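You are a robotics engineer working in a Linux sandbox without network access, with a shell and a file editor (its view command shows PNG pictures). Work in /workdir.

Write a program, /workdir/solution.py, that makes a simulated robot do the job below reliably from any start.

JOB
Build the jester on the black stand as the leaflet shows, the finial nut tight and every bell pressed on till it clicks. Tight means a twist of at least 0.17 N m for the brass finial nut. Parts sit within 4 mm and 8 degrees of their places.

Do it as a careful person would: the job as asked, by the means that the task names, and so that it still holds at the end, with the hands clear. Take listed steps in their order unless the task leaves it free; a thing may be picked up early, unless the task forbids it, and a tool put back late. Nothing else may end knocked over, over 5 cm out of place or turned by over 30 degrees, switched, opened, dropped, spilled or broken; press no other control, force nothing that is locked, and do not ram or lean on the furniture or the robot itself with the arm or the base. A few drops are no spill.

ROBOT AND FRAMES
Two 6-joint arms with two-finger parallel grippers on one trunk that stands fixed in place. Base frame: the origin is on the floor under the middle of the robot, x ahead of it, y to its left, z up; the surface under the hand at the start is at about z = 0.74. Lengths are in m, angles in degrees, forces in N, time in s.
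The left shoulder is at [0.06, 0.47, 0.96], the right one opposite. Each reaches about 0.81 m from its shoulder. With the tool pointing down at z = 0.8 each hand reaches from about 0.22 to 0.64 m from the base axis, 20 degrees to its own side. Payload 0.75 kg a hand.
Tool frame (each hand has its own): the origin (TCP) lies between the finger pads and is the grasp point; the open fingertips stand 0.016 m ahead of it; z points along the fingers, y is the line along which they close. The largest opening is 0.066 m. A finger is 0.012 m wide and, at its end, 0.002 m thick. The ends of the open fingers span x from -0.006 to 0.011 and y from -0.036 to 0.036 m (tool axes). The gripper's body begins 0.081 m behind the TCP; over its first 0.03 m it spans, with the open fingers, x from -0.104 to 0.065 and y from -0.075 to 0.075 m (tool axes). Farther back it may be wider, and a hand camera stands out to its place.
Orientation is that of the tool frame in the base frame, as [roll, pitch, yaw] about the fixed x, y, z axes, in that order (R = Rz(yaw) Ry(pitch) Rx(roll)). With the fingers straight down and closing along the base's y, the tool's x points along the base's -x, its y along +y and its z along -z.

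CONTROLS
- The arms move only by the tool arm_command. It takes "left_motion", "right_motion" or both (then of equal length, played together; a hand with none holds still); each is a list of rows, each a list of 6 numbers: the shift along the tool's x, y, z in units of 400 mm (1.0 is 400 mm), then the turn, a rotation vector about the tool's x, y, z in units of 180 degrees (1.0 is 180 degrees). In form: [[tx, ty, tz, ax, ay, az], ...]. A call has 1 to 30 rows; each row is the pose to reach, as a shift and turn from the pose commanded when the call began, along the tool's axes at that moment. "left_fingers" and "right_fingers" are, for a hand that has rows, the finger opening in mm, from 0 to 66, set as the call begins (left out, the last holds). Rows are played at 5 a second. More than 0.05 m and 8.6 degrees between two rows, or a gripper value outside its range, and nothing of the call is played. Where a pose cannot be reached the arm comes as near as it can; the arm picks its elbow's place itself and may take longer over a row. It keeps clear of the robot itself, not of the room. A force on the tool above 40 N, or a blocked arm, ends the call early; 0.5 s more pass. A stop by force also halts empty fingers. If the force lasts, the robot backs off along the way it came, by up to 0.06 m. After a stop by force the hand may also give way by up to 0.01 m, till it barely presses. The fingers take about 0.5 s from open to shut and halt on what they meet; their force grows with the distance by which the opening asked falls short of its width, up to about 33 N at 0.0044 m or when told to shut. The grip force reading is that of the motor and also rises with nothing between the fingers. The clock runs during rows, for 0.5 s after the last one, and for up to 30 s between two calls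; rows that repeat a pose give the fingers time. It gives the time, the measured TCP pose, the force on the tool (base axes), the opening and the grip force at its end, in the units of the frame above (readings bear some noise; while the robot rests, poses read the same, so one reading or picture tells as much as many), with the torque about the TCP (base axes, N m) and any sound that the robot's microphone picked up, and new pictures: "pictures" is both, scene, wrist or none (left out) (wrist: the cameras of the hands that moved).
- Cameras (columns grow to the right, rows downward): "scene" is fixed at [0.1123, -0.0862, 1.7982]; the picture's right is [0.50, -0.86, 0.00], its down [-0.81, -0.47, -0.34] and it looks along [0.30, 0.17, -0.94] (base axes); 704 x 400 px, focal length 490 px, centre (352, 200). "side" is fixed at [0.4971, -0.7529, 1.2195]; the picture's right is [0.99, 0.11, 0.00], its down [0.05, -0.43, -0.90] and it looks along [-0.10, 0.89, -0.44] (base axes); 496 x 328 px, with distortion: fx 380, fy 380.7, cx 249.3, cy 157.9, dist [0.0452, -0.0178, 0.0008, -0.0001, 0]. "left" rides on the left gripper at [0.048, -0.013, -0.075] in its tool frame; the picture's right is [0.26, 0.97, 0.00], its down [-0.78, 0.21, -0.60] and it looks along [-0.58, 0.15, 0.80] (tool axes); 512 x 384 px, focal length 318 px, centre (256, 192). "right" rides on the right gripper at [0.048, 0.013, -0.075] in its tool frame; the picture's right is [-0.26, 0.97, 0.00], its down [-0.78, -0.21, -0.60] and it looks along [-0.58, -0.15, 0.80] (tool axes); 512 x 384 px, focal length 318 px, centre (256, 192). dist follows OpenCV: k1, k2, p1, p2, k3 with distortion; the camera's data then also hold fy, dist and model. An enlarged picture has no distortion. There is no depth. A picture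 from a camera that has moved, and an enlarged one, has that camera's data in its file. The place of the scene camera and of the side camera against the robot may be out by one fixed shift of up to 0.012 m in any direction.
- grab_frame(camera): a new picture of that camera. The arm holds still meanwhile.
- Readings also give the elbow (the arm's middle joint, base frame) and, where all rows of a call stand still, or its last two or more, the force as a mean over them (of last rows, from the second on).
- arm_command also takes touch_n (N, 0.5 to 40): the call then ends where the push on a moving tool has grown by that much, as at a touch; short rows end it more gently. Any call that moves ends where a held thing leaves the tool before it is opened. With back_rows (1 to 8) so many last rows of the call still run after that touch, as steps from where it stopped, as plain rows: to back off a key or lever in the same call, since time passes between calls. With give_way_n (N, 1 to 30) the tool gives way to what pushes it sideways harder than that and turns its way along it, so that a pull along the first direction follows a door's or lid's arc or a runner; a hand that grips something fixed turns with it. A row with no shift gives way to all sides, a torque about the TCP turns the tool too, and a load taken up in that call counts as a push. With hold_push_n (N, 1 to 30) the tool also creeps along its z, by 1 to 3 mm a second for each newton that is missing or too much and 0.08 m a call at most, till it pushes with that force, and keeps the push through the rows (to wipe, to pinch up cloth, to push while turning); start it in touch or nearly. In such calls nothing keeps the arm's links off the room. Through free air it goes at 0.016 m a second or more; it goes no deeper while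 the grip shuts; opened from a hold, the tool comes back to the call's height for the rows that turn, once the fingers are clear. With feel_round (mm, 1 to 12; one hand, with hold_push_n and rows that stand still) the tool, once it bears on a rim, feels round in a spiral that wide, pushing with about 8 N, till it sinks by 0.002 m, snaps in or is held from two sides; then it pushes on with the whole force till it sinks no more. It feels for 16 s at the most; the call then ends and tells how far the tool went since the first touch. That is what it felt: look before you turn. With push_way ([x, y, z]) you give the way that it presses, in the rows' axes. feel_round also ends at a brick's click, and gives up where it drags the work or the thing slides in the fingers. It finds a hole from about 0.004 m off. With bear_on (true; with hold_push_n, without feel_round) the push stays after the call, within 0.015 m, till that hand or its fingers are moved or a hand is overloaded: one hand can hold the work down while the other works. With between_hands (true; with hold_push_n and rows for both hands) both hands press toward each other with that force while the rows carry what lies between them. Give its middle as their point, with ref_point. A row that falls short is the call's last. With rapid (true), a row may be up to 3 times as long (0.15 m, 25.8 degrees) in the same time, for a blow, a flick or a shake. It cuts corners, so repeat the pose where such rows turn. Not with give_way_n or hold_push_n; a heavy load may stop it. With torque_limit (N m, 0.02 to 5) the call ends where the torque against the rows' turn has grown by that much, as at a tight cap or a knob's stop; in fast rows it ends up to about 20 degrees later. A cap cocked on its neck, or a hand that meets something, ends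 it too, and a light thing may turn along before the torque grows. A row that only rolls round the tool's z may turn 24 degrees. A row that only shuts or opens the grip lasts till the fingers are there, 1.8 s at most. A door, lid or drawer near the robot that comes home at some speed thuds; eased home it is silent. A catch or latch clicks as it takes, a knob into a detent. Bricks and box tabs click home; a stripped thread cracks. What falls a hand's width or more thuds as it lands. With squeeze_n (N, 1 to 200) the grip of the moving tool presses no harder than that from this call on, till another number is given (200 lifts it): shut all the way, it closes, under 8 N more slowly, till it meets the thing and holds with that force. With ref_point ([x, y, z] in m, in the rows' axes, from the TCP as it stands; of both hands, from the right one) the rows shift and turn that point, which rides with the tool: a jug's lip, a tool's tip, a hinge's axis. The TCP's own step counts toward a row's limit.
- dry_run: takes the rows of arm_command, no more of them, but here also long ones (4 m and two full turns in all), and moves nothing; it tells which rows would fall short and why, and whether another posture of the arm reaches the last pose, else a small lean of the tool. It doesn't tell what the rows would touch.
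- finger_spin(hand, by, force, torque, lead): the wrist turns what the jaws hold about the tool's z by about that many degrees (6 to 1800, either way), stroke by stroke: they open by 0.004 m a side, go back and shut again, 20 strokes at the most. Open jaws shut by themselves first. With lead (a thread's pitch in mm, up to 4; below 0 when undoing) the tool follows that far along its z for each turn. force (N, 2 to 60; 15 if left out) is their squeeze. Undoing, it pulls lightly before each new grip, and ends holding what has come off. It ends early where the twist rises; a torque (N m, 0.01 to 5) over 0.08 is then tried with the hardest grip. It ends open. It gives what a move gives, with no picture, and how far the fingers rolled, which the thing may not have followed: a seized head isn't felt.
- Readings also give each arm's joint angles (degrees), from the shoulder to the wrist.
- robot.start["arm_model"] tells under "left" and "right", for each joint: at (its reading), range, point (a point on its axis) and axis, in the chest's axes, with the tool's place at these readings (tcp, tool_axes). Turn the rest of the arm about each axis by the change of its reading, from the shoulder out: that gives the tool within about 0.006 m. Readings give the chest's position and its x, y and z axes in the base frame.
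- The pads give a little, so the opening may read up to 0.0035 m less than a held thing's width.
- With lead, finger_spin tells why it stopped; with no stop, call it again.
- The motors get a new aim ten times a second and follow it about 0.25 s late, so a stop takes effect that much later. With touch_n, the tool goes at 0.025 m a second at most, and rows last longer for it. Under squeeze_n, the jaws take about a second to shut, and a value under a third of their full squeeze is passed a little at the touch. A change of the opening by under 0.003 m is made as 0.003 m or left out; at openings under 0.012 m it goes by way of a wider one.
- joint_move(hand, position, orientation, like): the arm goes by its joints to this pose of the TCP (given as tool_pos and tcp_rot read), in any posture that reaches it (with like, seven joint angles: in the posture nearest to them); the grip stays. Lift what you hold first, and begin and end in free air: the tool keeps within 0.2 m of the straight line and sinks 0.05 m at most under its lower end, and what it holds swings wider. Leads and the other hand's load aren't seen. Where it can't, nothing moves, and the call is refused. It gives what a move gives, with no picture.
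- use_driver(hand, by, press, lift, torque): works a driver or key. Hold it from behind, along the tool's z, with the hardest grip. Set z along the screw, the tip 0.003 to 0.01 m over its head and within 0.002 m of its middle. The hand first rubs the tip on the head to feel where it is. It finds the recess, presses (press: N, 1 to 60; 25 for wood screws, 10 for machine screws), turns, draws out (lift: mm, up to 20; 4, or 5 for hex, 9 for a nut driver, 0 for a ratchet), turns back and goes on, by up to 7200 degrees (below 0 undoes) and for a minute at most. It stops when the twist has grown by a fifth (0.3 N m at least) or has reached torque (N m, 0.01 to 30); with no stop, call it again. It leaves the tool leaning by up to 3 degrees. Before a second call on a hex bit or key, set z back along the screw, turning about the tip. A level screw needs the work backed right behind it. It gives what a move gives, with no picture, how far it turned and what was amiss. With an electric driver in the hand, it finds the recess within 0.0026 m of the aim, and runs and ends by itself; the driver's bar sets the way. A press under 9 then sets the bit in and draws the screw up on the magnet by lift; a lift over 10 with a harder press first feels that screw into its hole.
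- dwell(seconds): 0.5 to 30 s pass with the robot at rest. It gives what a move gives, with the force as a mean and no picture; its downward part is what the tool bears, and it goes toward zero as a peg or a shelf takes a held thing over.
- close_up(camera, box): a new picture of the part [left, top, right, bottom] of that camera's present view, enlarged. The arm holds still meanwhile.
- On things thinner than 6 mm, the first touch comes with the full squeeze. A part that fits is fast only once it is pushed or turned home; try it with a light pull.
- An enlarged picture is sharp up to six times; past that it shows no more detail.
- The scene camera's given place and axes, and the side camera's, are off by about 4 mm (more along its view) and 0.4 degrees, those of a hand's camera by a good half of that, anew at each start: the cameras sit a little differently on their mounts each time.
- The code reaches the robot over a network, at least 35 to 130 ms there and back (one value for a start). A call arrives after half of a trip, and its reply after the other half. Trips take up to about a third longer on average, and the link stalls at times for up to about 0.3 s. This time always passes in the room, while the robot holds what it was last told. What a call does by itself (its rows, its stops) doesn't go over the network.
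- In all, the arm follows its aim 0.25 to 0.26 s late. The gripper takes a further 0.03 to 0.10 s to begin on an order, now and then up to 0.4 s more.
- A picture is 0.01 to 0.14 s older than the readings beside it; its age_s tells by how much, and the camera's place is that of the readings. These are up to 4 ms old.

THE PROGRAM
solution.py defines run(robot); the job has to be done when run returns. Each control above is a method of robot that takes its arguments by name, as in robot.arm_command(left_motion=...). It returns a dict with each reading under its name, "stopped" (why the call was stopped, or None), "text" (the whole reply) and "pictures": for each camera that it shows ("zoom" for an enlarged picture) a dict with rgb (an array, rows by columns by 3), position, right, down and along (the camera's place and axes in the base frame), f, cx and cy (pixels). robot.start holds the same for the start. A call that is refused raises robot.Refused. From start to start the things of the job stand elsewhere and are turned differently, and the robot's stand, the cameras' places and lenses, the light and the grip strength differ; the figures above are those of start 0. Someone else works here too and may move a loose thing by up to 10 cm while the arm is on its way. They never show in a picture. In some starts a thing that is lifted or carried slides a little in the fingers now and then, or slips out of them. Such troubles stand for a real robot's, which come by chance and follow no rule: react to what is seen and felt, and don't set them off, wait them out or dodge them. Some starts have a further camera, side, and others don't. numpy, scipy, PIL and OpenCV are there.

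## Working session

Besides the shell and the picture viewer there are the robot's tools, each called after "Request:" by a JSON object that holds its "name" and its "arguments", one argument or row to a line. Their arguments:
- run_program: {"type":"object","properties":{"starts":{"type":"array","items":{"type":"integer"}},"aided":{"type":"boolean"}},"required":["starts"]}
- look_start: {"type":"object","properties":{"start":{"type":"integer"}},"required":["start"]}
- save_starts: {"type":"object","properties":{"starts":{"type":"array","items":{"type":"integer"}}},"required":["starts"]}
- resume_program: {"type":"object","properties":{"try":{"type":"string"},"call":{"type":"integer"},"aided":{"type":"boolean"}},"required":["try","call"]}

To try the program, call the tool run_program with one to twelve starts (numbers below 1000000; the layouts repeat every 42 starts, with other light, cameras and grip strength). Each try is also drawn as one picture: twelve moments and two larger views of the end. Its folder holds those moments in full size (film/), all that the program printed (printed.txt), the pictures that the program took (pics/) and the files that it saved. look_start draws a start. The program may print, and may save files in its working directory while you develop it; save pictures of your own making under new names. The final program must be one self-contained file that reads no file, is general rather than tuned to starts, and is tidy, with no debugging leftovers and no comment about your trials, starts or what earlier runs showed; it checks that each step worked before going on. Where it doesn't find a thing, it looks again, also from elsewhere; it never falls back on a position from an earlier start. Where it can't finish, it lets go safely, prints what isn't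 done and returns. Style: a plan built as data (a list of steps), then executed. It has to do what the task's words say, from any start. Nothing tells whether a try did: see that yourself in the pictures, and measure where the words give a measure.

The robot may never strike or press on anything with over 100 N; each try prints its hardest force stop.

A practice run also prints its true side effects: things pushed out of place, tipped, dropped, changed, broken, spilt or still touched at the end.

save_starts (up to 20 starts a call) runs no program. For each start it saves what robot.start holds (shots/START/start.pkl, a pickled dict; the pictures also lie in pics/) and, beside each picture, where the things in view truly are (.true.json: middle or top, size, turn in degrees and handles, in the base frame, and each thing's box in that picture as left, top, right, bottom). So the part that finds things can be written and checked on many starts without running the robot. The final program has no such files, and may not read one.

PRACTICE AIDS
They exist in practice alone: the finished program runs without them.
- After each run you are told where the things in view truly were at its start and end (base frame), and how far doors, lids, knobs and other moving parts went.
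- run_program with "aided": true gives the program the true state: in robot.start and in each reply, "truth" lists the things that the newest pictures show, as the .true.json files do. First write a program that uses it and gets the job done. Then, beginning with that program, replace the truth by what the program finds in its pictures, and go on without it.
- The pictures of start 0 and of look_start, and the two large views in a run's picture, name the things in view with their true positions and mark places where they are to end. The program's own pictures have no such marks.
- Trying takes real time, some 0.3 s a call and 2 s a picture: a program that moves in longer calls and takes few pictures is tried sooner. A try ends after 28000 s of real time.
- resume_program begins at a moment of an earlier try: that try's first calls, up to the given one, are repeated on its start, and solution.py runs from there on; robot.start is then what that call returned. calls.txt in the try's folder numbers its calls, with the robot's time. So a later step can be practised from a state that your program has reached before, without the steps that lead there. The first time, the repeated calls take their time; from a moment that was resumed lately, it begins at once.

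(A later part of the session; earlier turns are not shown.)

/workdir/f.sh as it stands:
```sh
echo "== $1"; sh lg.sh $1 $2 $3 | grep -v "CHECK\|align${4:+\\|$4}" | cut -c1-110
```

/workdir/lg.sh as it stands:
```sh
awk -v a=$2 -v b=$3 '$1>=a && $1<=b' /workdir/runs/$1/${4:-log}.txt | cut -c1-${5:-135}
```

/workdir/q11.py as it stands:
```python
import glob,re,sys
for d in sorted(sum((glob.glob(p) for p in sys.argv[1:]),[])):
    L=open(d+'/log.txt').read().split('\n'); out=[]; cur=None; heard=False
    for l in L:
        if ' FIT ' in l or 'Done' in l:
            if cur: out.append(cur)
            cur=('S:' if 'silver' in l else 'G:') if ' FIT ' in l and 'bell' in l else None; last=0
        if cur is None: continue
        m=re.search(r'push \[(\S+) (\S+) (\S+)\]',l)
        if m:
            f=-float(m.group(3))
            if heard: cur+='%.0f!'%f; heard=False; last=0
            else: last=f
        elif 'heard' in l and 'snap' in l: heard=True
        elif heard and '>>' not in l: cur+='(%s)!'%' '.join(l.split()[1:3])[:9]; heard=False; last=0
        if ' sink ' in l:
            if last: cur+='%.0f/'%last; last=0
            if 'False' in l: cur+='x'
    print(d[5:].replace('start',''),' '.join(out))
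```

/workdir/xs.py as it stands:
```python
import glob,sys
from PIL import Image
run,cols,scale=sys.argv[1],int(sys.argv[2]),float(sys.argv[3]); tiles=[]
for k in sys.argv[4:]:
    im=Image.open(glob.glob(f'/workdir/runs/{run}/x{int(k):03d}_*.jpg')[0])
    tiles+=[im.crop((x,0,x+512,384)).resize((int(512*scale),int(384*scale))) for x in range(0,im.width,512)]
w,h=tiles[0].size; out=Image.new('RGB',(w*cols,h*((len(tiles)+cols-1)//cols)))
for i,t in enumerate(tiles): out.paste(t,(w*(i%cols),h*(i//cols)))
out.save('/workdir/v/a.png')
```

View /workdir/v/a.png

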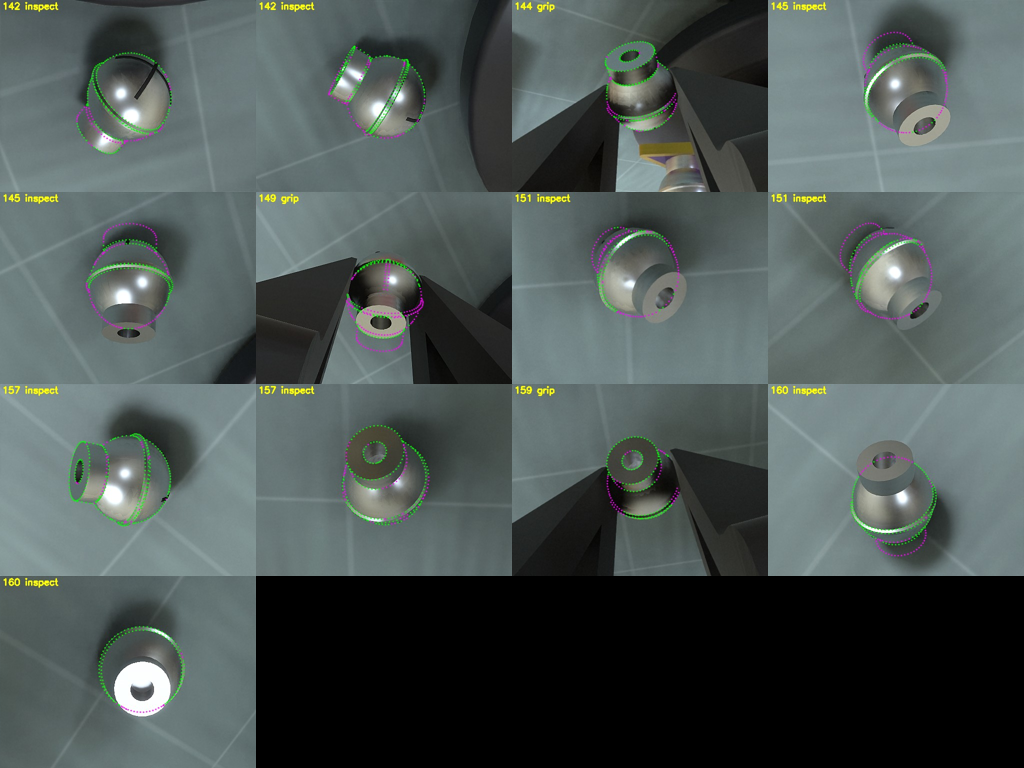

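```bash
cd /workdir && for d in runs/03[6-9]*; do echo "$(basename $d) notdone=$(grep -c 'Not done' $d/log.txt) slips=$(grep -c 'Setback.*left the tool' $d/log.txt) lying=$(grep -c 'cost 14' $d/log.txt) sb=$(grep -c Setback $d/log.txt) $(grep -B30 'Setback.*left the tool' $d/log.txt | grep ' take [lr]' | tail -1| awk '{print $4,$5}')"; done; sh f.sh 039_start47 0 440 'close_on\|shut w\|push\|grip\|take_bear\|follow_host\|sight_host' | head -80
```

```text
036_start0 notdone=0 slips=0 lying=0 sb=8 
036_start1 notdone=8 slips=0 lying=0 sb=7 
036_start10 notdone=0 slips=0 lying=0 sb=6 
036_start11 notdone=0 slips=0 lying=0 sb=7 
036_start2 notdone=0 slips=1 lying=0 sb=8 red horn
036_start3 notdone=0 slips=0 lying=0 sb=3 
036_start4 notdone=0 slips=0 lying=0 sb=8 
036_start5 notdone=0 slips=0 lying=0 sb=8 
036_start6 notdone=0 slips=0 lying=0 sb=8 
036_start7 notdone=0 slips=0 lying=0 sb=8 
036_start8 notdone=0 slips=1 lying=0 sb=8 ruff cost
036_start9 notdone=0 slips=0 lying=0 sb=5 
037_start0 notdone=0 slips=0 lying=0 sb=4 
037_start12 notdone=0 slips=1 lying=0 sb=8 green horn
037_start13 notdone=0 slips=0 lying=0 sb=3 
037_start14 notdone=0 slips=1 lying=0 sb=3 red horn
037_start15 notdone=0 slips=0 lying=0 sb=2 
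037_start16 notdone=0 slips=0 lying=0 sb=2 
037_start4 notdone=0 slips=0 lying=0 sb=0 
037_start43 notdone=0 slips=2 lying=0 sb=8 red horn
037_start48 notdone=0 slips=0 lying=0 sb=0 
037_start5 notdone=0 slips=0 lying=0 sb=2 
037_start50 notdone=0 slips=0 lying=0 sb=1 
037_start7 notdone=0 slips=3 lying=0 sb=8 red horn
038_start11 notdone=0 slips=0 lying=0 sb=2 
038_start12 notdone=0 slips=0 lying=0 sb=1 
038_start13 notdone=0 slips=0 lying=0 sb=0 
038_start15 notdone=0 slips=0 lying=0 sb=1 
038_start17 notdone=2 slips=0 lying=0 sb=13 
038_start18 notdone=0 slips=0 lying=0 sb=0 
038_start19 notdone=0 slips=0 lying=0 sb=0 
038_start3 notdone=0 slips=0 lying=0 sb=3 
038_start43 notdone=0 slips=1 lying=0 sb=13 gold bell
038_start44 notdone=8 slips=0 lying=0 sb=12 
038_start7 notdone=0 slips=1 lying=0 sb=3 red horn
038_start9 notdone=0 slips=0 lying=0 sb=0 
039_start17 notdone=4 slips=1 lying=9 sb=13 nut cost
039_start2 notdone=0 slips=2 lying=0 sb=13 red horn
039_start43 notdone=0 slips=0 lying=0 sb=0 
039_start44 notdone=0 slips=0 lying=0 sb=13 
039_start45 notdone=0 slips=0 lying=1 sb=6 
039_start46 notdone=0 slips=0 lying=0 sb=0 
039_start47 notdone=0 slips=0 lying=2 sb=14 
039_start49 notdone=0 slips=0 lying=0 sb=0 
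039_start50 notdone=0 slips=0 lying=0 sb=1 
039_start52 notdone=0 slips=0 lying=0 sb=2 
039_start53 notdone=0 slips=1 lying=0 sb=5 head cost
039_start54 notdone=0 slips=0 lying=0 sb=3 
== 039_start47
  52 found 20
  61 Done: clear the space round the stand
  61   find_stand
  69    find_stand stand 0.48 [1.2 -0.1 0.0 0.0 0.0 0.0] #3
  69    find_stand stand 0.49 [0.0 0.0 0.0 0.0 0.0 -0.0] #4
  69    follow_face [0.0 0.0 0.0 0.0 0.0 -0.0] #5
  69 INJ stand ruff [-35.0 15.0 0.0] -0 error [2.2 -1.0 0.0 0.0 0.0 55.0] cpu 1
  69 FIT ruff t 133 real 168
  77    inspect ruff 0.58 [513.1 405.4 756.9] moved 0.6 tilt 0 #6
  85   take left ruff cost 0.4 w 30/40 lean 30 tilt 0 [-0.2 0.1 11.5]
 103    bearings [0.3 -0.1 130.0] slip 0 vantages 0
 110    sink [-0.1 0.2 122.4] -> [0.3 -0.1 96.4] True F [1.3 -1.8 4.1] lean 30
 117    sink [0.3 -0.1 96.4] -> [-0.0 -0.1 0.4] True F [-0.4 -2.4 3.6] lean 30
 118     press 6 [0.3 -0.2 -0.1] F [0.7 -0.6 13.6]
 119     press 12 [0.3 -0.3 -0.1] F [3.7 -3.3 15.8]
 131    is_seated ruff 0.49 [0.2 0.2 0.5 0.0 -0.1 0.4] #15
 132 Done: put the ruff on the post
 132 FIT silver bell t 239 real 278
 142    inspect silver bell 0.44 [355.1 -325.9 749.4] moved 1.4 tilt 91 #16
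 150   take right silver bell cost 6.2 w 19/29 lean 39 tilt 0 [0.4 -0.0 11.9]
 177    bearings [-0.2 -0.1 16.6] slip 2 vantages 1
 179    sink [-0.2 0.0 8.5] -> [-0.4 0.8 1.4] True F [-7.8 -7.8 4.3] lean 52
 179   is_fast
 183    bearings [-0.7 -0.1 4.4] slip 2 vantages 1
 183 INJ loose bell is_fast False
 189    bearings [-1.1 0.0 13.3] slip 2 vantages 1
 194    sink [-0.3 -0.0 9.2] -> [0.6 1.1 1.7] True F [-7.5 -7.8 2.8] lean 50
 197    bearings [-0.4 0.0 1.2] slip 3 vantages 1
 203    >> 203 heard: snap
 207   find_stand
 217    find_stand ruff 0.20 [-2.6 -3.2 0.0 -0.0 -0.0 -0.6] #39
 217    find_stand ruff 0.20 [-0.0 -0.0 0.0 -0.0 -0.0 0.0] #40
 217    follow_face [0.0 0.0 0.0 -0.0 -0.0 -0.0] #41
 217 INJ stand bells [-57.5 48.9 0.0] -17 error [-0.1 -0.3 0.0 -0.0 -0.0 2.8] cpu 3
 217 FIT silver bell t 385 real 428
 228    follow_rack rack 0.41 [-0.1 -2.7 0.0 0.0 0.0 0.0] #42
 228    inspect silver bell 0.48 [392.1 -237.0 761.1] moved 1.3 tilt 0 #43
 236   take right silver bell cost 1.1 w 19/29 lean 30 tilt 0 [-0.2 0.4 11.5]
 260    bearings [0.5 0.2 13.5] slip 5 vantages 1
 265    sink [0.2 0.0 9.5] -> [0.2 0.1 1.5] True F [-0.2 0.7 3.1] lean 28
 268    bearings [1.5 0.9 1.7] slip 5 vantages 1
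 271    bearings [1.5 0.8 1.7] slip 5 vantages 1
 271   is_fast
 275    bearings [1.3 -2.6 5.4] slip 5 vantages 1
 281    bearings [1.3 -1.5 17.3] slip 5 vantages 1
 287    sink [1.1 0.3 9.8] -> [0.4 0.2 1.6] True F [-2.4 -2.5 3.1] lean 29
 290    bearings [1.0 0.2 2.4] slip 5 vantages 1
 296   is_fast
 298 Setback: the silver bell is not made out in the fingers
 298   free_hands
 304 FIT silver bell t 528 real 571
 304   look_for
 334    inspect silver bell 0.48 [348.2 -109.9 760.9] moved 1.4 tilt 1 #74
 344   take left silver bell cost 1.1 w 19/29 lean 30 tilt 0 [-0.3 -0.3 11.5]
 367    bearings [-0.7 0.2 16.2] slip 1 vantages 1
 371    sink [0.2 -0.2 8.6] -> [-1.2 0.8 -0.4] True F [-5.1 7.1 4.2] lean 31
 374    bearings [0.4 0.3 1.4] slip 4 vantages 1
 389    bearings [-0.1 -0.7 1.5] slip 2 vantages 1
 399    >> 399 heard: snap
 403 FIT silver bell t 706 real 783
 414    inspect silver bell 0.43 [376.9 -10.5 761.0] moved 1.9 tilt 0 #100
 425   take left silver bell cost 0.2 w 19/29 lean 15 tilt 0 [0.2 -0.4 10.7]
```

```bash
cd /workdir && python3 xs.py 039_start17 4 0.5 158 161 164 167; cat src/e_fit.py
```

```text
# ---------------------------------------------------------------- fitting shapes to pictures

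def nearest_faces(picture, bodies, uv):
    """Depth and paint of the nearest face of the (shape, pose) bodies at each pixel place."""
    depths, paints = np.full(len(uv), np.inf), np.full(len(uv), -1)
    for shape, pose in bodies if len(uv) else ():
        local = inverse(picture.pose) @ pose
        middle = carry(local, shape.middle)
        rays = picture.local_rays(uv)
        near = np.nonzero(norm(np.cross(unit(rays), middle), axis=1) < shape.radius)[0]
        if not len(near):
            continue
        quads, normals = carry(local, shape.quads), swing(local, shape.normals)
        heights = dot(quads.mean(1), normals)
        faces = np.nonzero((heights < 0) & (quads[..., 2].min(1) > MM))[0]
        corners = quads[faces, :, :2] / quads[faces, :, 2:]
        (left, top), (right, bottom), (u, v) = corners.min(1).T, corners.max(1).T, rays[near, :2].T[..., None]
        ray, face = np.nonzero((u > left) & (u < right) & (v > top) & (v < bottom))
        ray, spokes, face = near[ray], corners[face] - rays[near[ray], None, :2], faces[face]
        ahead = np.roll(spokes, -1, 1)
        inside = (spokes[..., 0] * ahead[..., 1] < spokes[..., 1] * ahead[..., 0]).all(1)
        ray, face = ray[inside], face[inside]
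        depth = heights[face] / np.minimum(dot(rays[ray], normals[face]), -1e-9)
        depth = np.clip(depth, quads[face, :, 2].min(1), quads[face, :, 2].max(1))
        np.minimum.at(depths, ray, depth)
        first = depth == depths[ray]
        paints[ray[first]] = shape.paints[face[first]]
    return depths, paints


class Edges:
    """Where a picture shows edges near those that a shape at a pose would have."""

    def __init__(self, picture, shape, pose, others, reach):
        eye = carry(inverse(pose), origin(picture.pose))
        facing = (dot(shape.normals, eye - shape.quads.mean(1)) > 0)[shape.sides]
        keep = np.nonzero(facing.any(1) & (shape.marked | ~facing.all(1)))[0]
        points = carry(pose, shape.points[keep])
        depth = (points - origin(picture.pose)) @ picture.pose[:3, 2]
        uv = picture.project(points)
        run = picture.project(points + swing(pose, shape.runs[keep])) - uv
        across = unit(run[:, ::-1] * [-1, 1])
        outward = (facing[keep, :1].astype(int) - facing[keep, 1:]) * across * 0.1 * MM * picture.focal / depth[:, None]
        seen = picture.shows(uv, 3) & (depth > 0.02)
        bodies = [(shape, pose)] + others + picture.hands
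        seen[seen] = nearest_faces(picture, bodies, (uv + outward)[seen])[0] > depth[seen] - 0.7 * MM
        keep, points, depth, self.uv, self.across = keep[seen], points[seen], depth[seen], uv[seen], across[seen]
        self.index = keep
        self.pixel = norm(eye - shape.middle) / picture.focal
        self.lengths = norm(run[seen], axis=1) * self.pixel

        stride = max(1., reach / self.pixel / 16, 0.12 * MM / self.pixel)
        self.step = stride * self.pixel
        half = int(reach / self.step) + 4
        lines = self.uv[:, None] + self.across[:, None] * np.arange(-half, half + 1)[:, None] * stride
        colours = sample(picture.blurred(stride), lines + np.multiply.outer([-0.4, 0, 0.4], run[seen, None])).mean(0)
        change = norm(colours[:, 2:] - colours[:, :-2], axis=-1)
        before, here, after = change[:, :-2], change[:, 1:-1], change[:, 2:]
        peaks = (here > before) & (here >= after) & picture.shows(lines[:, 2:-2], 2 * stride)
        self.places = (np.arange(2 - half, half - 1) + peaks * (after - before)
                       / np.maximum(4 * here - 2 * before - 2 * after, 1e-6)) * self.step
        logs = np.log(colours + 12)
        contrast = ((logs[:, 3:-1] - logs[:, 1:-3]) ** 2).sum(-1)
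        floor = 0.07 ** 2 + 20 * (np.percentile(contrast, 30) if contrast.size else 0)
        self.strengths = peaks * contrast ** 2 / (contrast ** 2 + min(floor, 0.2 ** 2) ** 2)
        paints = np.where(facing[keep], shape.paints[shape.sides[keep]], ANY)
        likeness = likenesses(colours)
        rows = np.arange(len(keep))
        for side, part in enumerate((slice(0, -4), slice(4, None))):
            own, other = paints[:, side], paints[:, 1 - side]
            self.strengths *= 0.1 + 0.9 * likeness[np.where(own == WHITE, SILVER, own), rows, part]
            self.strengths *= 1 - 0.6 * likeness[other, rows, part] * ((own != other) & (other != ANY))[:, None]

        lateral = np.c_[self.across, -dot(self.across, picture.local_rays(self.uv)[:, :2])]
        pushes = swing(picture.pose, lateral) * (self.pixel * picture.focal / depth)[:, None]
        self.slopes = np.hstack([pushes, np.cross(points - origin(pose), pushes)])

    def support(self, moves, blur):
        """The length of edge that is borne out after each of many sets of moves across the edges."""
        if not len(self.uv):
            return np.zeros(len(moves))
        width = max(0.7, blur / self.step)
        field = np.minimum(gaussian_filter1d(self.strengths, width, mode='constant') * 2.5 * width, 1)
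        field = np.pad(field, ((0, 0), (1, 1)))
        columns = np.clip(np.round(moves / self.step).astype(int) + field.shape[1] // 2, 0, field.shape[1] - 1)
        return field[np.arange(len(field)), columns] @ self.lengths

    def pulls(self, moves, blur):
        """How well each edge is borne out after these moves, and how much farther it should go."""
        misses = self.places - moves[:, None]
        shares = self.strengths * np.exp(-0.5 * misses ** 2 / (blur ** 2 + (0.6 * self.step) ** 2))
        total = shares.sum(1)
        return np.minimum(total, 1), (shares * misses).sum(1) / (total + 1e-9)


@dataclass
class Fit:
    pose: np.ndarray
    covariance: np.ndarray
    share: float
    length: float

    @property
    def merit(self):
        return self.share * self.length

    def or_else(self, other, factor):
        """This fit, unless the other is better by the factor."""
        return other if other.merit > factor * self.merit else self


def fit(shape, pose, freedom, pictures, others=(), rounds=3):
    """The pose that best suits the pictures' edges; freedom's rows are the likely steps away from the given one."""
    size = len(freedom)
    state, slips = np.zeros(size), np.zeros((len(pictures), 3))
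    span = np.sqrt(((freedom[:, None, :3] + np.cross(freedom[:, None, 3:], swing(pose, shape.skin[::20]))) ** 2)
                   .sum(0).max(1).mean())
    reach = np.clip(2.5 * span, 1.5 * MM, 14 * MM)
    for stage in range(rounds):
        views = [Edges(picture, shape, pose, list(others), reach) for picture in pictures]
        slopes = []
        for k, (view, picture) in enumerate(zip(views, pictures)):
            doubt = picture.doubt * swing(picture.pose, picture.local_rays(picture.size / 2))
            slopes.append(np.zeros((len(view.uv), size + slips.size)))
            slopes[k][:, :size] = view.slopes @ freedom.T
            slopes[k][:, size + 3 * k:size + 3 * k + 3] = np.c_[view.across * picture.slack, view.slopes[:, :3] @ doubt]
        step = np.r_[np.zeros(size), slips.ravel()]
        if stage == 0 and span > MM:
            draws = np.random.default_rng(0).normal(size=(min(800, 10 * 3 ** size), size))
            for scale in (1.1, 0.45, 0.2):
                trials = step[:size] + np.r_[[0 * state], draws] * scale
                marks = sum(v.support(trials @ s[:, :size].T, span * scale / 4) for v, s in zip(views, slopes))
                step[:size] = trials[np.argmax((marks + 1e-9) * np.exp(-0.01 * (trials ** 2).sum(1)))]
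        for blur in np.geomspace(reach / 5, max(reach / 14, 0.2 * MM), 6):
            normal, pull = np.eye(len(step)), -step - np.r_[state, 0 * slips.ravel()]
            length = 0.
            for view, slope in zip(views, slopes):
                borne, misses = view.pulls(slope @ step, blur)
                length += borne @ view.lengths
                weights = borne * view.lengths / (2 * MM) / (blur ** 2 + (0.6 * view.step) ** 2)
                normal, pull = normal + slope.T @ (slope * weights[:, None]), pull + slope.T @ (weights * misses)
            step += np.linalg.solve(normal, pull)
        pose, state, slips = nudged(pose, step[:size] @ freedom), state + step[:size], step[size:]
        reach = max(reach / 3, 1.2 * MM)
    covariance = freedom.T @ np.linalg.inv(normal)[:size, :size] @ freedom
    return Fit(pose, covariance, length / (sum(view.lengths.sum() for view in views) + 5 * MM), length)


def free(metres, degrees, pose=np.eye(4), about=(0, 0, 0)):
    """Likely steps: along and about a frame's axes, the turns centred this far from the fitted origin."""
    ways = pose[:3, :3].T
    steps = np.block([[ways, np.zeros((3, 3))], [np.cross(about, ways), ways]])
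    sizes = np.r_[np.broadcast_to(metres, 3), np.broadcast_to(degrees, 3) * DEG]
    return (steps * sizes[:, None])[sizes > 0]
```

View /workdir/v/a.png

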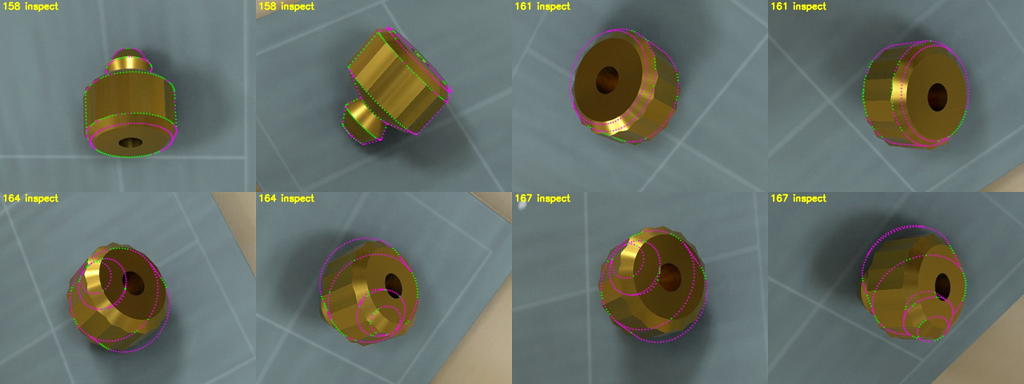

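```bash
cd /workdir && cat q13.py; for r in 037 038 039; do python3 q11.py "runs/$r*" | tail -8; done; sh f.sh 039_start47 260 304 | head -70
```

```text
import glob,re,sys,numpy as np
for d in sorted(sum((glob.glob(p) for p in sys.argv[2:]),[])):
    L=open(d+'/log.txt').read().split('\n'); cur=None; kind=''; heard=False
    def flush(res):
        global cur
        if cur and kind==sys.argv[1]: print('%-7s'%d[5:].replace('start',''),res,'lean',lean,' '.join(cur['t']))
        cur=None
    for l in L:
        if ' FIT ' in l: flush('fail '); kind=l.split()[2]
        m=re.search(r'push \[(.*?)\] \[(.*?)\]',l)
        if 'heard' in l and 'snap' in l: heard=True; continue
        if m:
            F,mv=[np.array(g.split(),float) for g in m.groups()]
            if not cur: cur=dict(m=0,t=[],r=np.r_[F[:2],0]/np.linalg.norm(F[:2]))
            cur['m']=cur['m']+mv; cur['t'].append('%.0f:(%.1f %.1f)'%(-F[2],cur['m']@cur['r'],cur['m'][2]))
            if heard: flush('click')
        heard=False
        if ' bearings' in l: flush('fail ')
        if ' sink ' in l: lean=l.split()[-1]
037_15 S:10! S:19! S:10! S:10! G:10! G:16! G:10! G:13!
037_16 S:13! S:13! S:13! S:13! G:7! G: G:13! G:16! G:7!
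037_4 S:16! S:16! S:16! S:10! G:10! G:17/x20/x25! G:13! G:7!
037_43 S:10! S:13! S:10! S:13!
037_48 S:16! S:10! S:13! S:10! G:13! G:10! G:17/23! G:10!
037_5 S:17! S:17/22! S:10! S:13! G:16! G:19! G:19! G:17!
037_50 S:10! S:16! S:16! S:10! G:7! G:10! G:10! G:17/10!
037_7 S:16! S: S:16! S:10! S: S:13!
038_17 S: S:16! S:10! S:10! S:10!
038_18 S:10! S:16! S:16! S:16! G:10! G:22! G:13! G:(press 11)!
038_19 S:16! S:13! S:10! S:16! G:19! G:10! G:16! G:17/13!
038_3 S:10! S:19! S:10! S:10! G: G:10! G:19! G:13! G:7!
038_43 S:10! S:16! S:10! S:13! G:17/xx G: G: G:x G: G:10! G:13! G:13! G: G: G: G: G: G:
038_44 S:17/xxxxxxx S: S: S: S: S: S: S: S: S: S:
038_7 S: S:17/ S:17! S:19! S:10! S:16! G:10! G:16! G:10! G:10!
038_9 S:16! S:7! S:10! S:10! G:16! G:13! G:10! G:10!
039_45 S:13! S:20/ S:10! S:10! G:16! G:19/xxx G: G: G:19! G: G: G:10! G: G:19!
039_46 S:13! S:23/7! S:10! S:10! G:13! G:17! G:16! G:7!
039_47 S:16! S: S:22! S:16! S: S: S: S:
039_49 S:10! S:16! S:10! S:10! G:10! G:17! G:16! G:
039_50 S:13! S:16! S:10! S:10! G:7! G: G:13! G:10! G:13!
039_52 S:19! S:16! S: S:13! S:10! G:16! G:10! G:13! G:13!
039_53 S:13! S:16! S:13! S:10!20/ S: S: G:13! G:10! G:13! G:16!
039_54 S:13! S:17/13! S:13! S:10! G:16! G:16! G: G:13! G:7!
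== 039_start47
 260    grip2 0.43 [-0.2 -0.0 0.4 -0.3 0.7 -0.4] w 17.4 #49
 260    take_bearings ruff 0.45 [-0.3 -0.1 0.1 -0.0 0.0 -0.0] #50
 260    take_bearings ruff 0.46 [-0.8 -0.1 0.5 0.4 0.5 0.4] #51
 260    bearings [0.5 0.2 13.5] slip 5 vantages 1
 265    sink [0.2 0.0 9.5] -> [0.2 0.1 1.5] True F [-0.2 0.7 3.1] lean 28
 266    grip1 0.52 [-0.1 0.0 0.1 -0.3 -0.4 -0.3] w 17.4 #52
 268    grip2 0.45 [-0.1 -0.0 -0.1 -0.0 0.4 -0.0] w 17.4 #53
 268    take_bearings ruff 0.38 [1.1 -0.6 0.0 -0.0 0.0 -2.2] #54
 268    take_bearings ruff 0.42 [0.3 -0.1 0.8 1.3 0.1 -1.1] #55
 268    bearings [1.5 0.9 1.7] slip 5 vantages 1
 269    grip1 0.52 [0.0 0.0 0.1 -0.1 -0.4 -0.0] w 17.4 #56
 271    grip2 0.46 [0.0 -0.0 0.0 0.1 0.4 0.1] w 17.4 #57
 271    take_bearings ruff 0.39 [0.2 0.1 -0.1 -0.0 -0.0 -0.2] #58
 271    take_bearings ruff 0.40 [-0.7 0.4 0.8 1.2 0.2 1.0] #59
 271    bearings [1.5 0.8 1.7] slip 5 vantages 1
 271   is_fast
 273    grip1 0.48 [-0.0 0.0 0.1 -0.1 -0.4 -0.2] w 17.4 #60
 275    grip2 0.43 [0.0 -0.0 0.0 0.1 0.4 0.1] w 17.4 #61
 275    take_bearings ruff 0.41 [-0.9 0.4 0.0 -0.0 0.0 0.1] #62
 275    take_bearings ruff 0.44 [-0.6 2.0 -2.1 -0.3 1.9 0.7] #63
 275    bearings [1.3 -2.6 5.4] slip 5 vantages 1
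 279    grip1 0.45 [-0.0 0.0 0.0 -0.2 -0.4 -0.2] w 17.4 #64
 281    grip2 0.41 [-0.0 -0.0 0.0 0.2 0.4 0.0] w 17.4 #65
 281    take_bearings ruff 0.48 [-0.1 -0.2 0.1 0.0 -0.0 0.0] #66
 281    take_bearings ruff 0.46 [-0.0 0.0 -0.0 0.4 0.2 0.3] #67
 281    bearings [1.3 -1.5 17.3] slip 5 vantages 1
 287    sink [1.1 0.3 9.8] -> [0.4 0.2 1.6] True F [-2.4 -2.5 3.1] lean 29
 288    grip1 0.49 [0.0 0.0 -0.0 -0.4 -0.4 -0.0] w 17.4 #68
 290    grip2 0.43 [-0.1 -0.0 -0.2 0.2 0.6 0.1] w 17.4 #69
 290    take_bearings ruff 0.37 [1.2 -0.2 -0.5 -0.0 -0.0 -1.8] #70
 290    take_bearings ruff 0.40 [-0.1 0.4 0.9 2.0 0.3 -0.0] #71
 290    bearings [1.0 0.2 2.4] slip 5 vantages 1
 290   regrip
 294     push [-0.0 1.1 -7.0] [-5.5 -2.0 -10.6] F [-6.4 -9.2 3.2]
 295     push [-0.0 1.6 -10.0] [3.1 5.5 0.7] F [2.1 1.6 15.4]
 296    grip1 0.23 [1.6 0.4 -13.3 9.0 -128.6 1.9] w 0.0 #72
 296   is_fast
 298    grip1 0.21 [-0.0 -0.0 -0.0 0.0 -0.0 -0.0] w 0.0 #73
 298 Setback: the silver bell is not made out in the fingers
 298   free_hands
 304 FIT silver bell t 528 real 571
 304   look_for
```

```bash
cd /workdir && sed -n 1,60p src/d_picture.py; sed -n 1,75p src/b_shapes.py
```

```text
# ---------------------------------------------------------------- pictures and the mat's grid

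GRID_PITCH = 0.05
GRID_LINES = (np.array([-150.5, -100, -50, 0, 50, 100, 150.5]) * MM,
              np.r_[-390.8, np.arange(-350, 351, 50), 390.2] * MM)
MAT_COLOUR = np.array([110., 126., 126.])


def stated_pose(data):
    pose = axes(data['right'], data['down'], data['along'], data['position'])
    return frame(rotvec_of(pose), origin(pose))


def sample(image, uv):
    """Bilinear samples of an image at a stack of pixel places; nothing outside."""
    flat = np.clip(uv.reshape(-1, 2), -9, 9999).astype(np.float32)
    rows = np.resize(flat, (len(flat) // 1024 + 1, 1024, 2))
    values = cv2.remap(image, rows, None, cv2.INTER_LINEAR)
    return values.reshape((-1,) + image.shape[2:])[:len(flat)].reshape(uv.shape[:-1] + image.shape[2:])


def ramp(value, low, high):
    return np.clip((value - low) / (high - low), 0, 1)


def likenesses(colours):
    """For each paint, how well these colours go with it (0 to 1)."""
    if not colours.size:
        return np.zeros((len(PAINTS),) + colours.shape[:-1])
    hue, depth, light = np.moveaxis(cv2.cvtColor(colours, cv2.COLOR_RGB2HSV), -1, 0)

    def tint(middle, half, least):
        return ramp(abs(wrapped(hue - middle, 360)), 1.5 * half, half) * ramp(depth, least - 0.12, least)

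    pale = ramp(depth, 0.36, 0.26)
    return np.array([np.ones_like(hue), tint(272, 22, 0.3), tint(47, 14, 0.58), tint(353, 14, 0.42),
                     tint(148, 22, 0.42), pale * ramp(light, 95, 135), ramp(light, 110, 70),
                     tint(36, 13, 0.25) * ramp(depth, 0.75, 0.62), ramp(depth, 0.6, 0.45) * ramp(light, 15, 45)])


class Picture:
    """A picture with its camera's pose, which may be out by slack sideways and by doubt along its sight."""

    def __init__(self, data, pose, gain=1., slack=0.4 * MM):
        self.data, self.pose, self.slack, self.doubt = data, pose, slack, 0.
        self.rgb = (data['rgb'] * gain).astype(np.float32)
        self.focal = data['f']
        self.centre = np.array([data['cx'], data['cy']]) - 0.5
        self.size = np.array(self.rgb.shape[1::-1])
        self.hands = []
        self.blurs = {}

    def blurred(self, stride):
        level = round(2 * np.log2(stride))
        if level not in self.blurs:
            self.blurs[level] = cv2.GaussianBlur(self.rgb, (0, 0), 0.6 * 2 ** (level / 2))
        return self.blurs[level]



# ---------------------------------------------------------------- shapes

ANY, PURPLE, YELLOW, RED, GREEN, WHITE, DARK, WOOD, SILVER = PAINTS = range(9)


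def polygon(radii, count):
    """Points round a closed outline whose corners lie at equal angles."""
    angles = np.linspace(0, 2 * np.pi, len(radii) + 1)
    corners = np.append(radii, radii[0]) * np.exp(1j * angles)
    return np.interp(np.arange(count) * 2 * np.pi / count, angles, corners)


def square(side):
    return [side / 2, side / 2 ** 0.5] * 4


def loft(sections, paints, count=32, at=(0, 0)):
    """Level outlines (radius or corner radii, height; in mm), and the paint between each two."""
    rings = []
    for radii, height in sections:
        flat = polygon(radii if np.ndim(radii) else [radii] * count, count) + complex(*at)
        rings.append(np.stack([flat.real, flat.imag, np.full(count, height)], -1))
    return np.array(rings) * MM, paints


def bar(sections, paint=DARK):
    """A closed run of rectangles (height, x from, x to, y from, y to; in mm)."""
    rings = [[(x1, y0, z), (x1, y1, z), (x0, y1, z), (x0, y0, z)] for z, x0, x1, y0, y1 in sections]
    ends = [0.99 * np.mean(ring, 0) + 0.01 * np.array(ring) for ring in (rings[0], rings[-1])]
    return np.array(ends[:1] + rings + ends[1:]) * MM, paint


def subdivided(counts):
    """For items cut into so many pieces: each piece's item, and the share of it at the piece's middle."""
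    item = np.repeat(np.arange(len(counts)), counts)
    return item, (np.arange(len(item)) - (np.cumsum(counts) - counts)[item] + 0.5) / counts[item]


class Shape:
    """A painted surface of four-cornered faces, with points along its edges and all over its skin."""

    def __init__(self, *lofts, grain=2 * MM, middle=None):
        quads, paints, neighbours = [], [], []
        for rings, paint in lofts:
            ahead = np.roll(rings, -1, 1)
            faces = np.stack([rings[:-1], ahead[:-1], ahead[1:], rings[1:]], 2)
            index = sum(map(len, quads)) + np.arange(faces[..., 0, 0].size).reshape(faces.shape[:2])
            neighbours.append(np.stack([np.roll(index, -1, 1), np.r_[index[1:], index[-1:]]], -1).reshape(-1, 2))
            paints.append(np.array([np.broadcast_to(p, index.shape[1]) for p in
                                    (paint if isinstance(paint, list) else [paint] * len(index))]).ravel())
            quads.append(faces.reshape(-1, 4, 3))
        self.quads, self.paints = np.concatenate(quads), np.concatenate(paints)
        a, b, c, d = np.moveaxis(self.quads, 1, 0)
        self.normals = unit(np.cross(c - a, d - b))
        self.middle = (a.min(0) + c.max(0)) / 2 if middle is None else middle
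        self.radius = norm(self.quads - self.middle, axis=-1).max()

        starts, runs = np.r_[b, c], np.r_[c - b, d - c]
        lengths = norm(runs, axis=1)
        counts = (lengths / (0.7 * grain)).astype(int) + 1
        edge, share = subdivided(counts)
        self.points, self.runs = starts[edge] + share[:, None] * runs[edge], (runs / counts[:, None])[edge]
        self.sides = np.stack([np.tile(np.arange(len(a)), 2), np.concatenate(neighbours).T.ravel()], -1)[edge]
        self.marked = ((dot(*self.normals[self.sides.T]) < np.cos(28 * DEG))
                       | np.not_equal(*self.paints[self.sides.T]))

        face, u = subdivided((np.maximum(norm(b - a, axis=1), norm(c - d, axis=1)) * 2 / grain).astype(int) + 1)
        low, high = a[face] + u[:, None] * (b - a)[face], d[face] + u[:, None] * (c - d)[face]
        strip, v = subdivided((norm(high - low, axis=1) * 2 / grain).astype(int) + 1)
        skin = low[strip] + v[:, None] * (high - low)[strip]
        kept = sparse(skin, grain)
        self.skin, self.skin_faces = skin[kept], face[strip[kept]]
```

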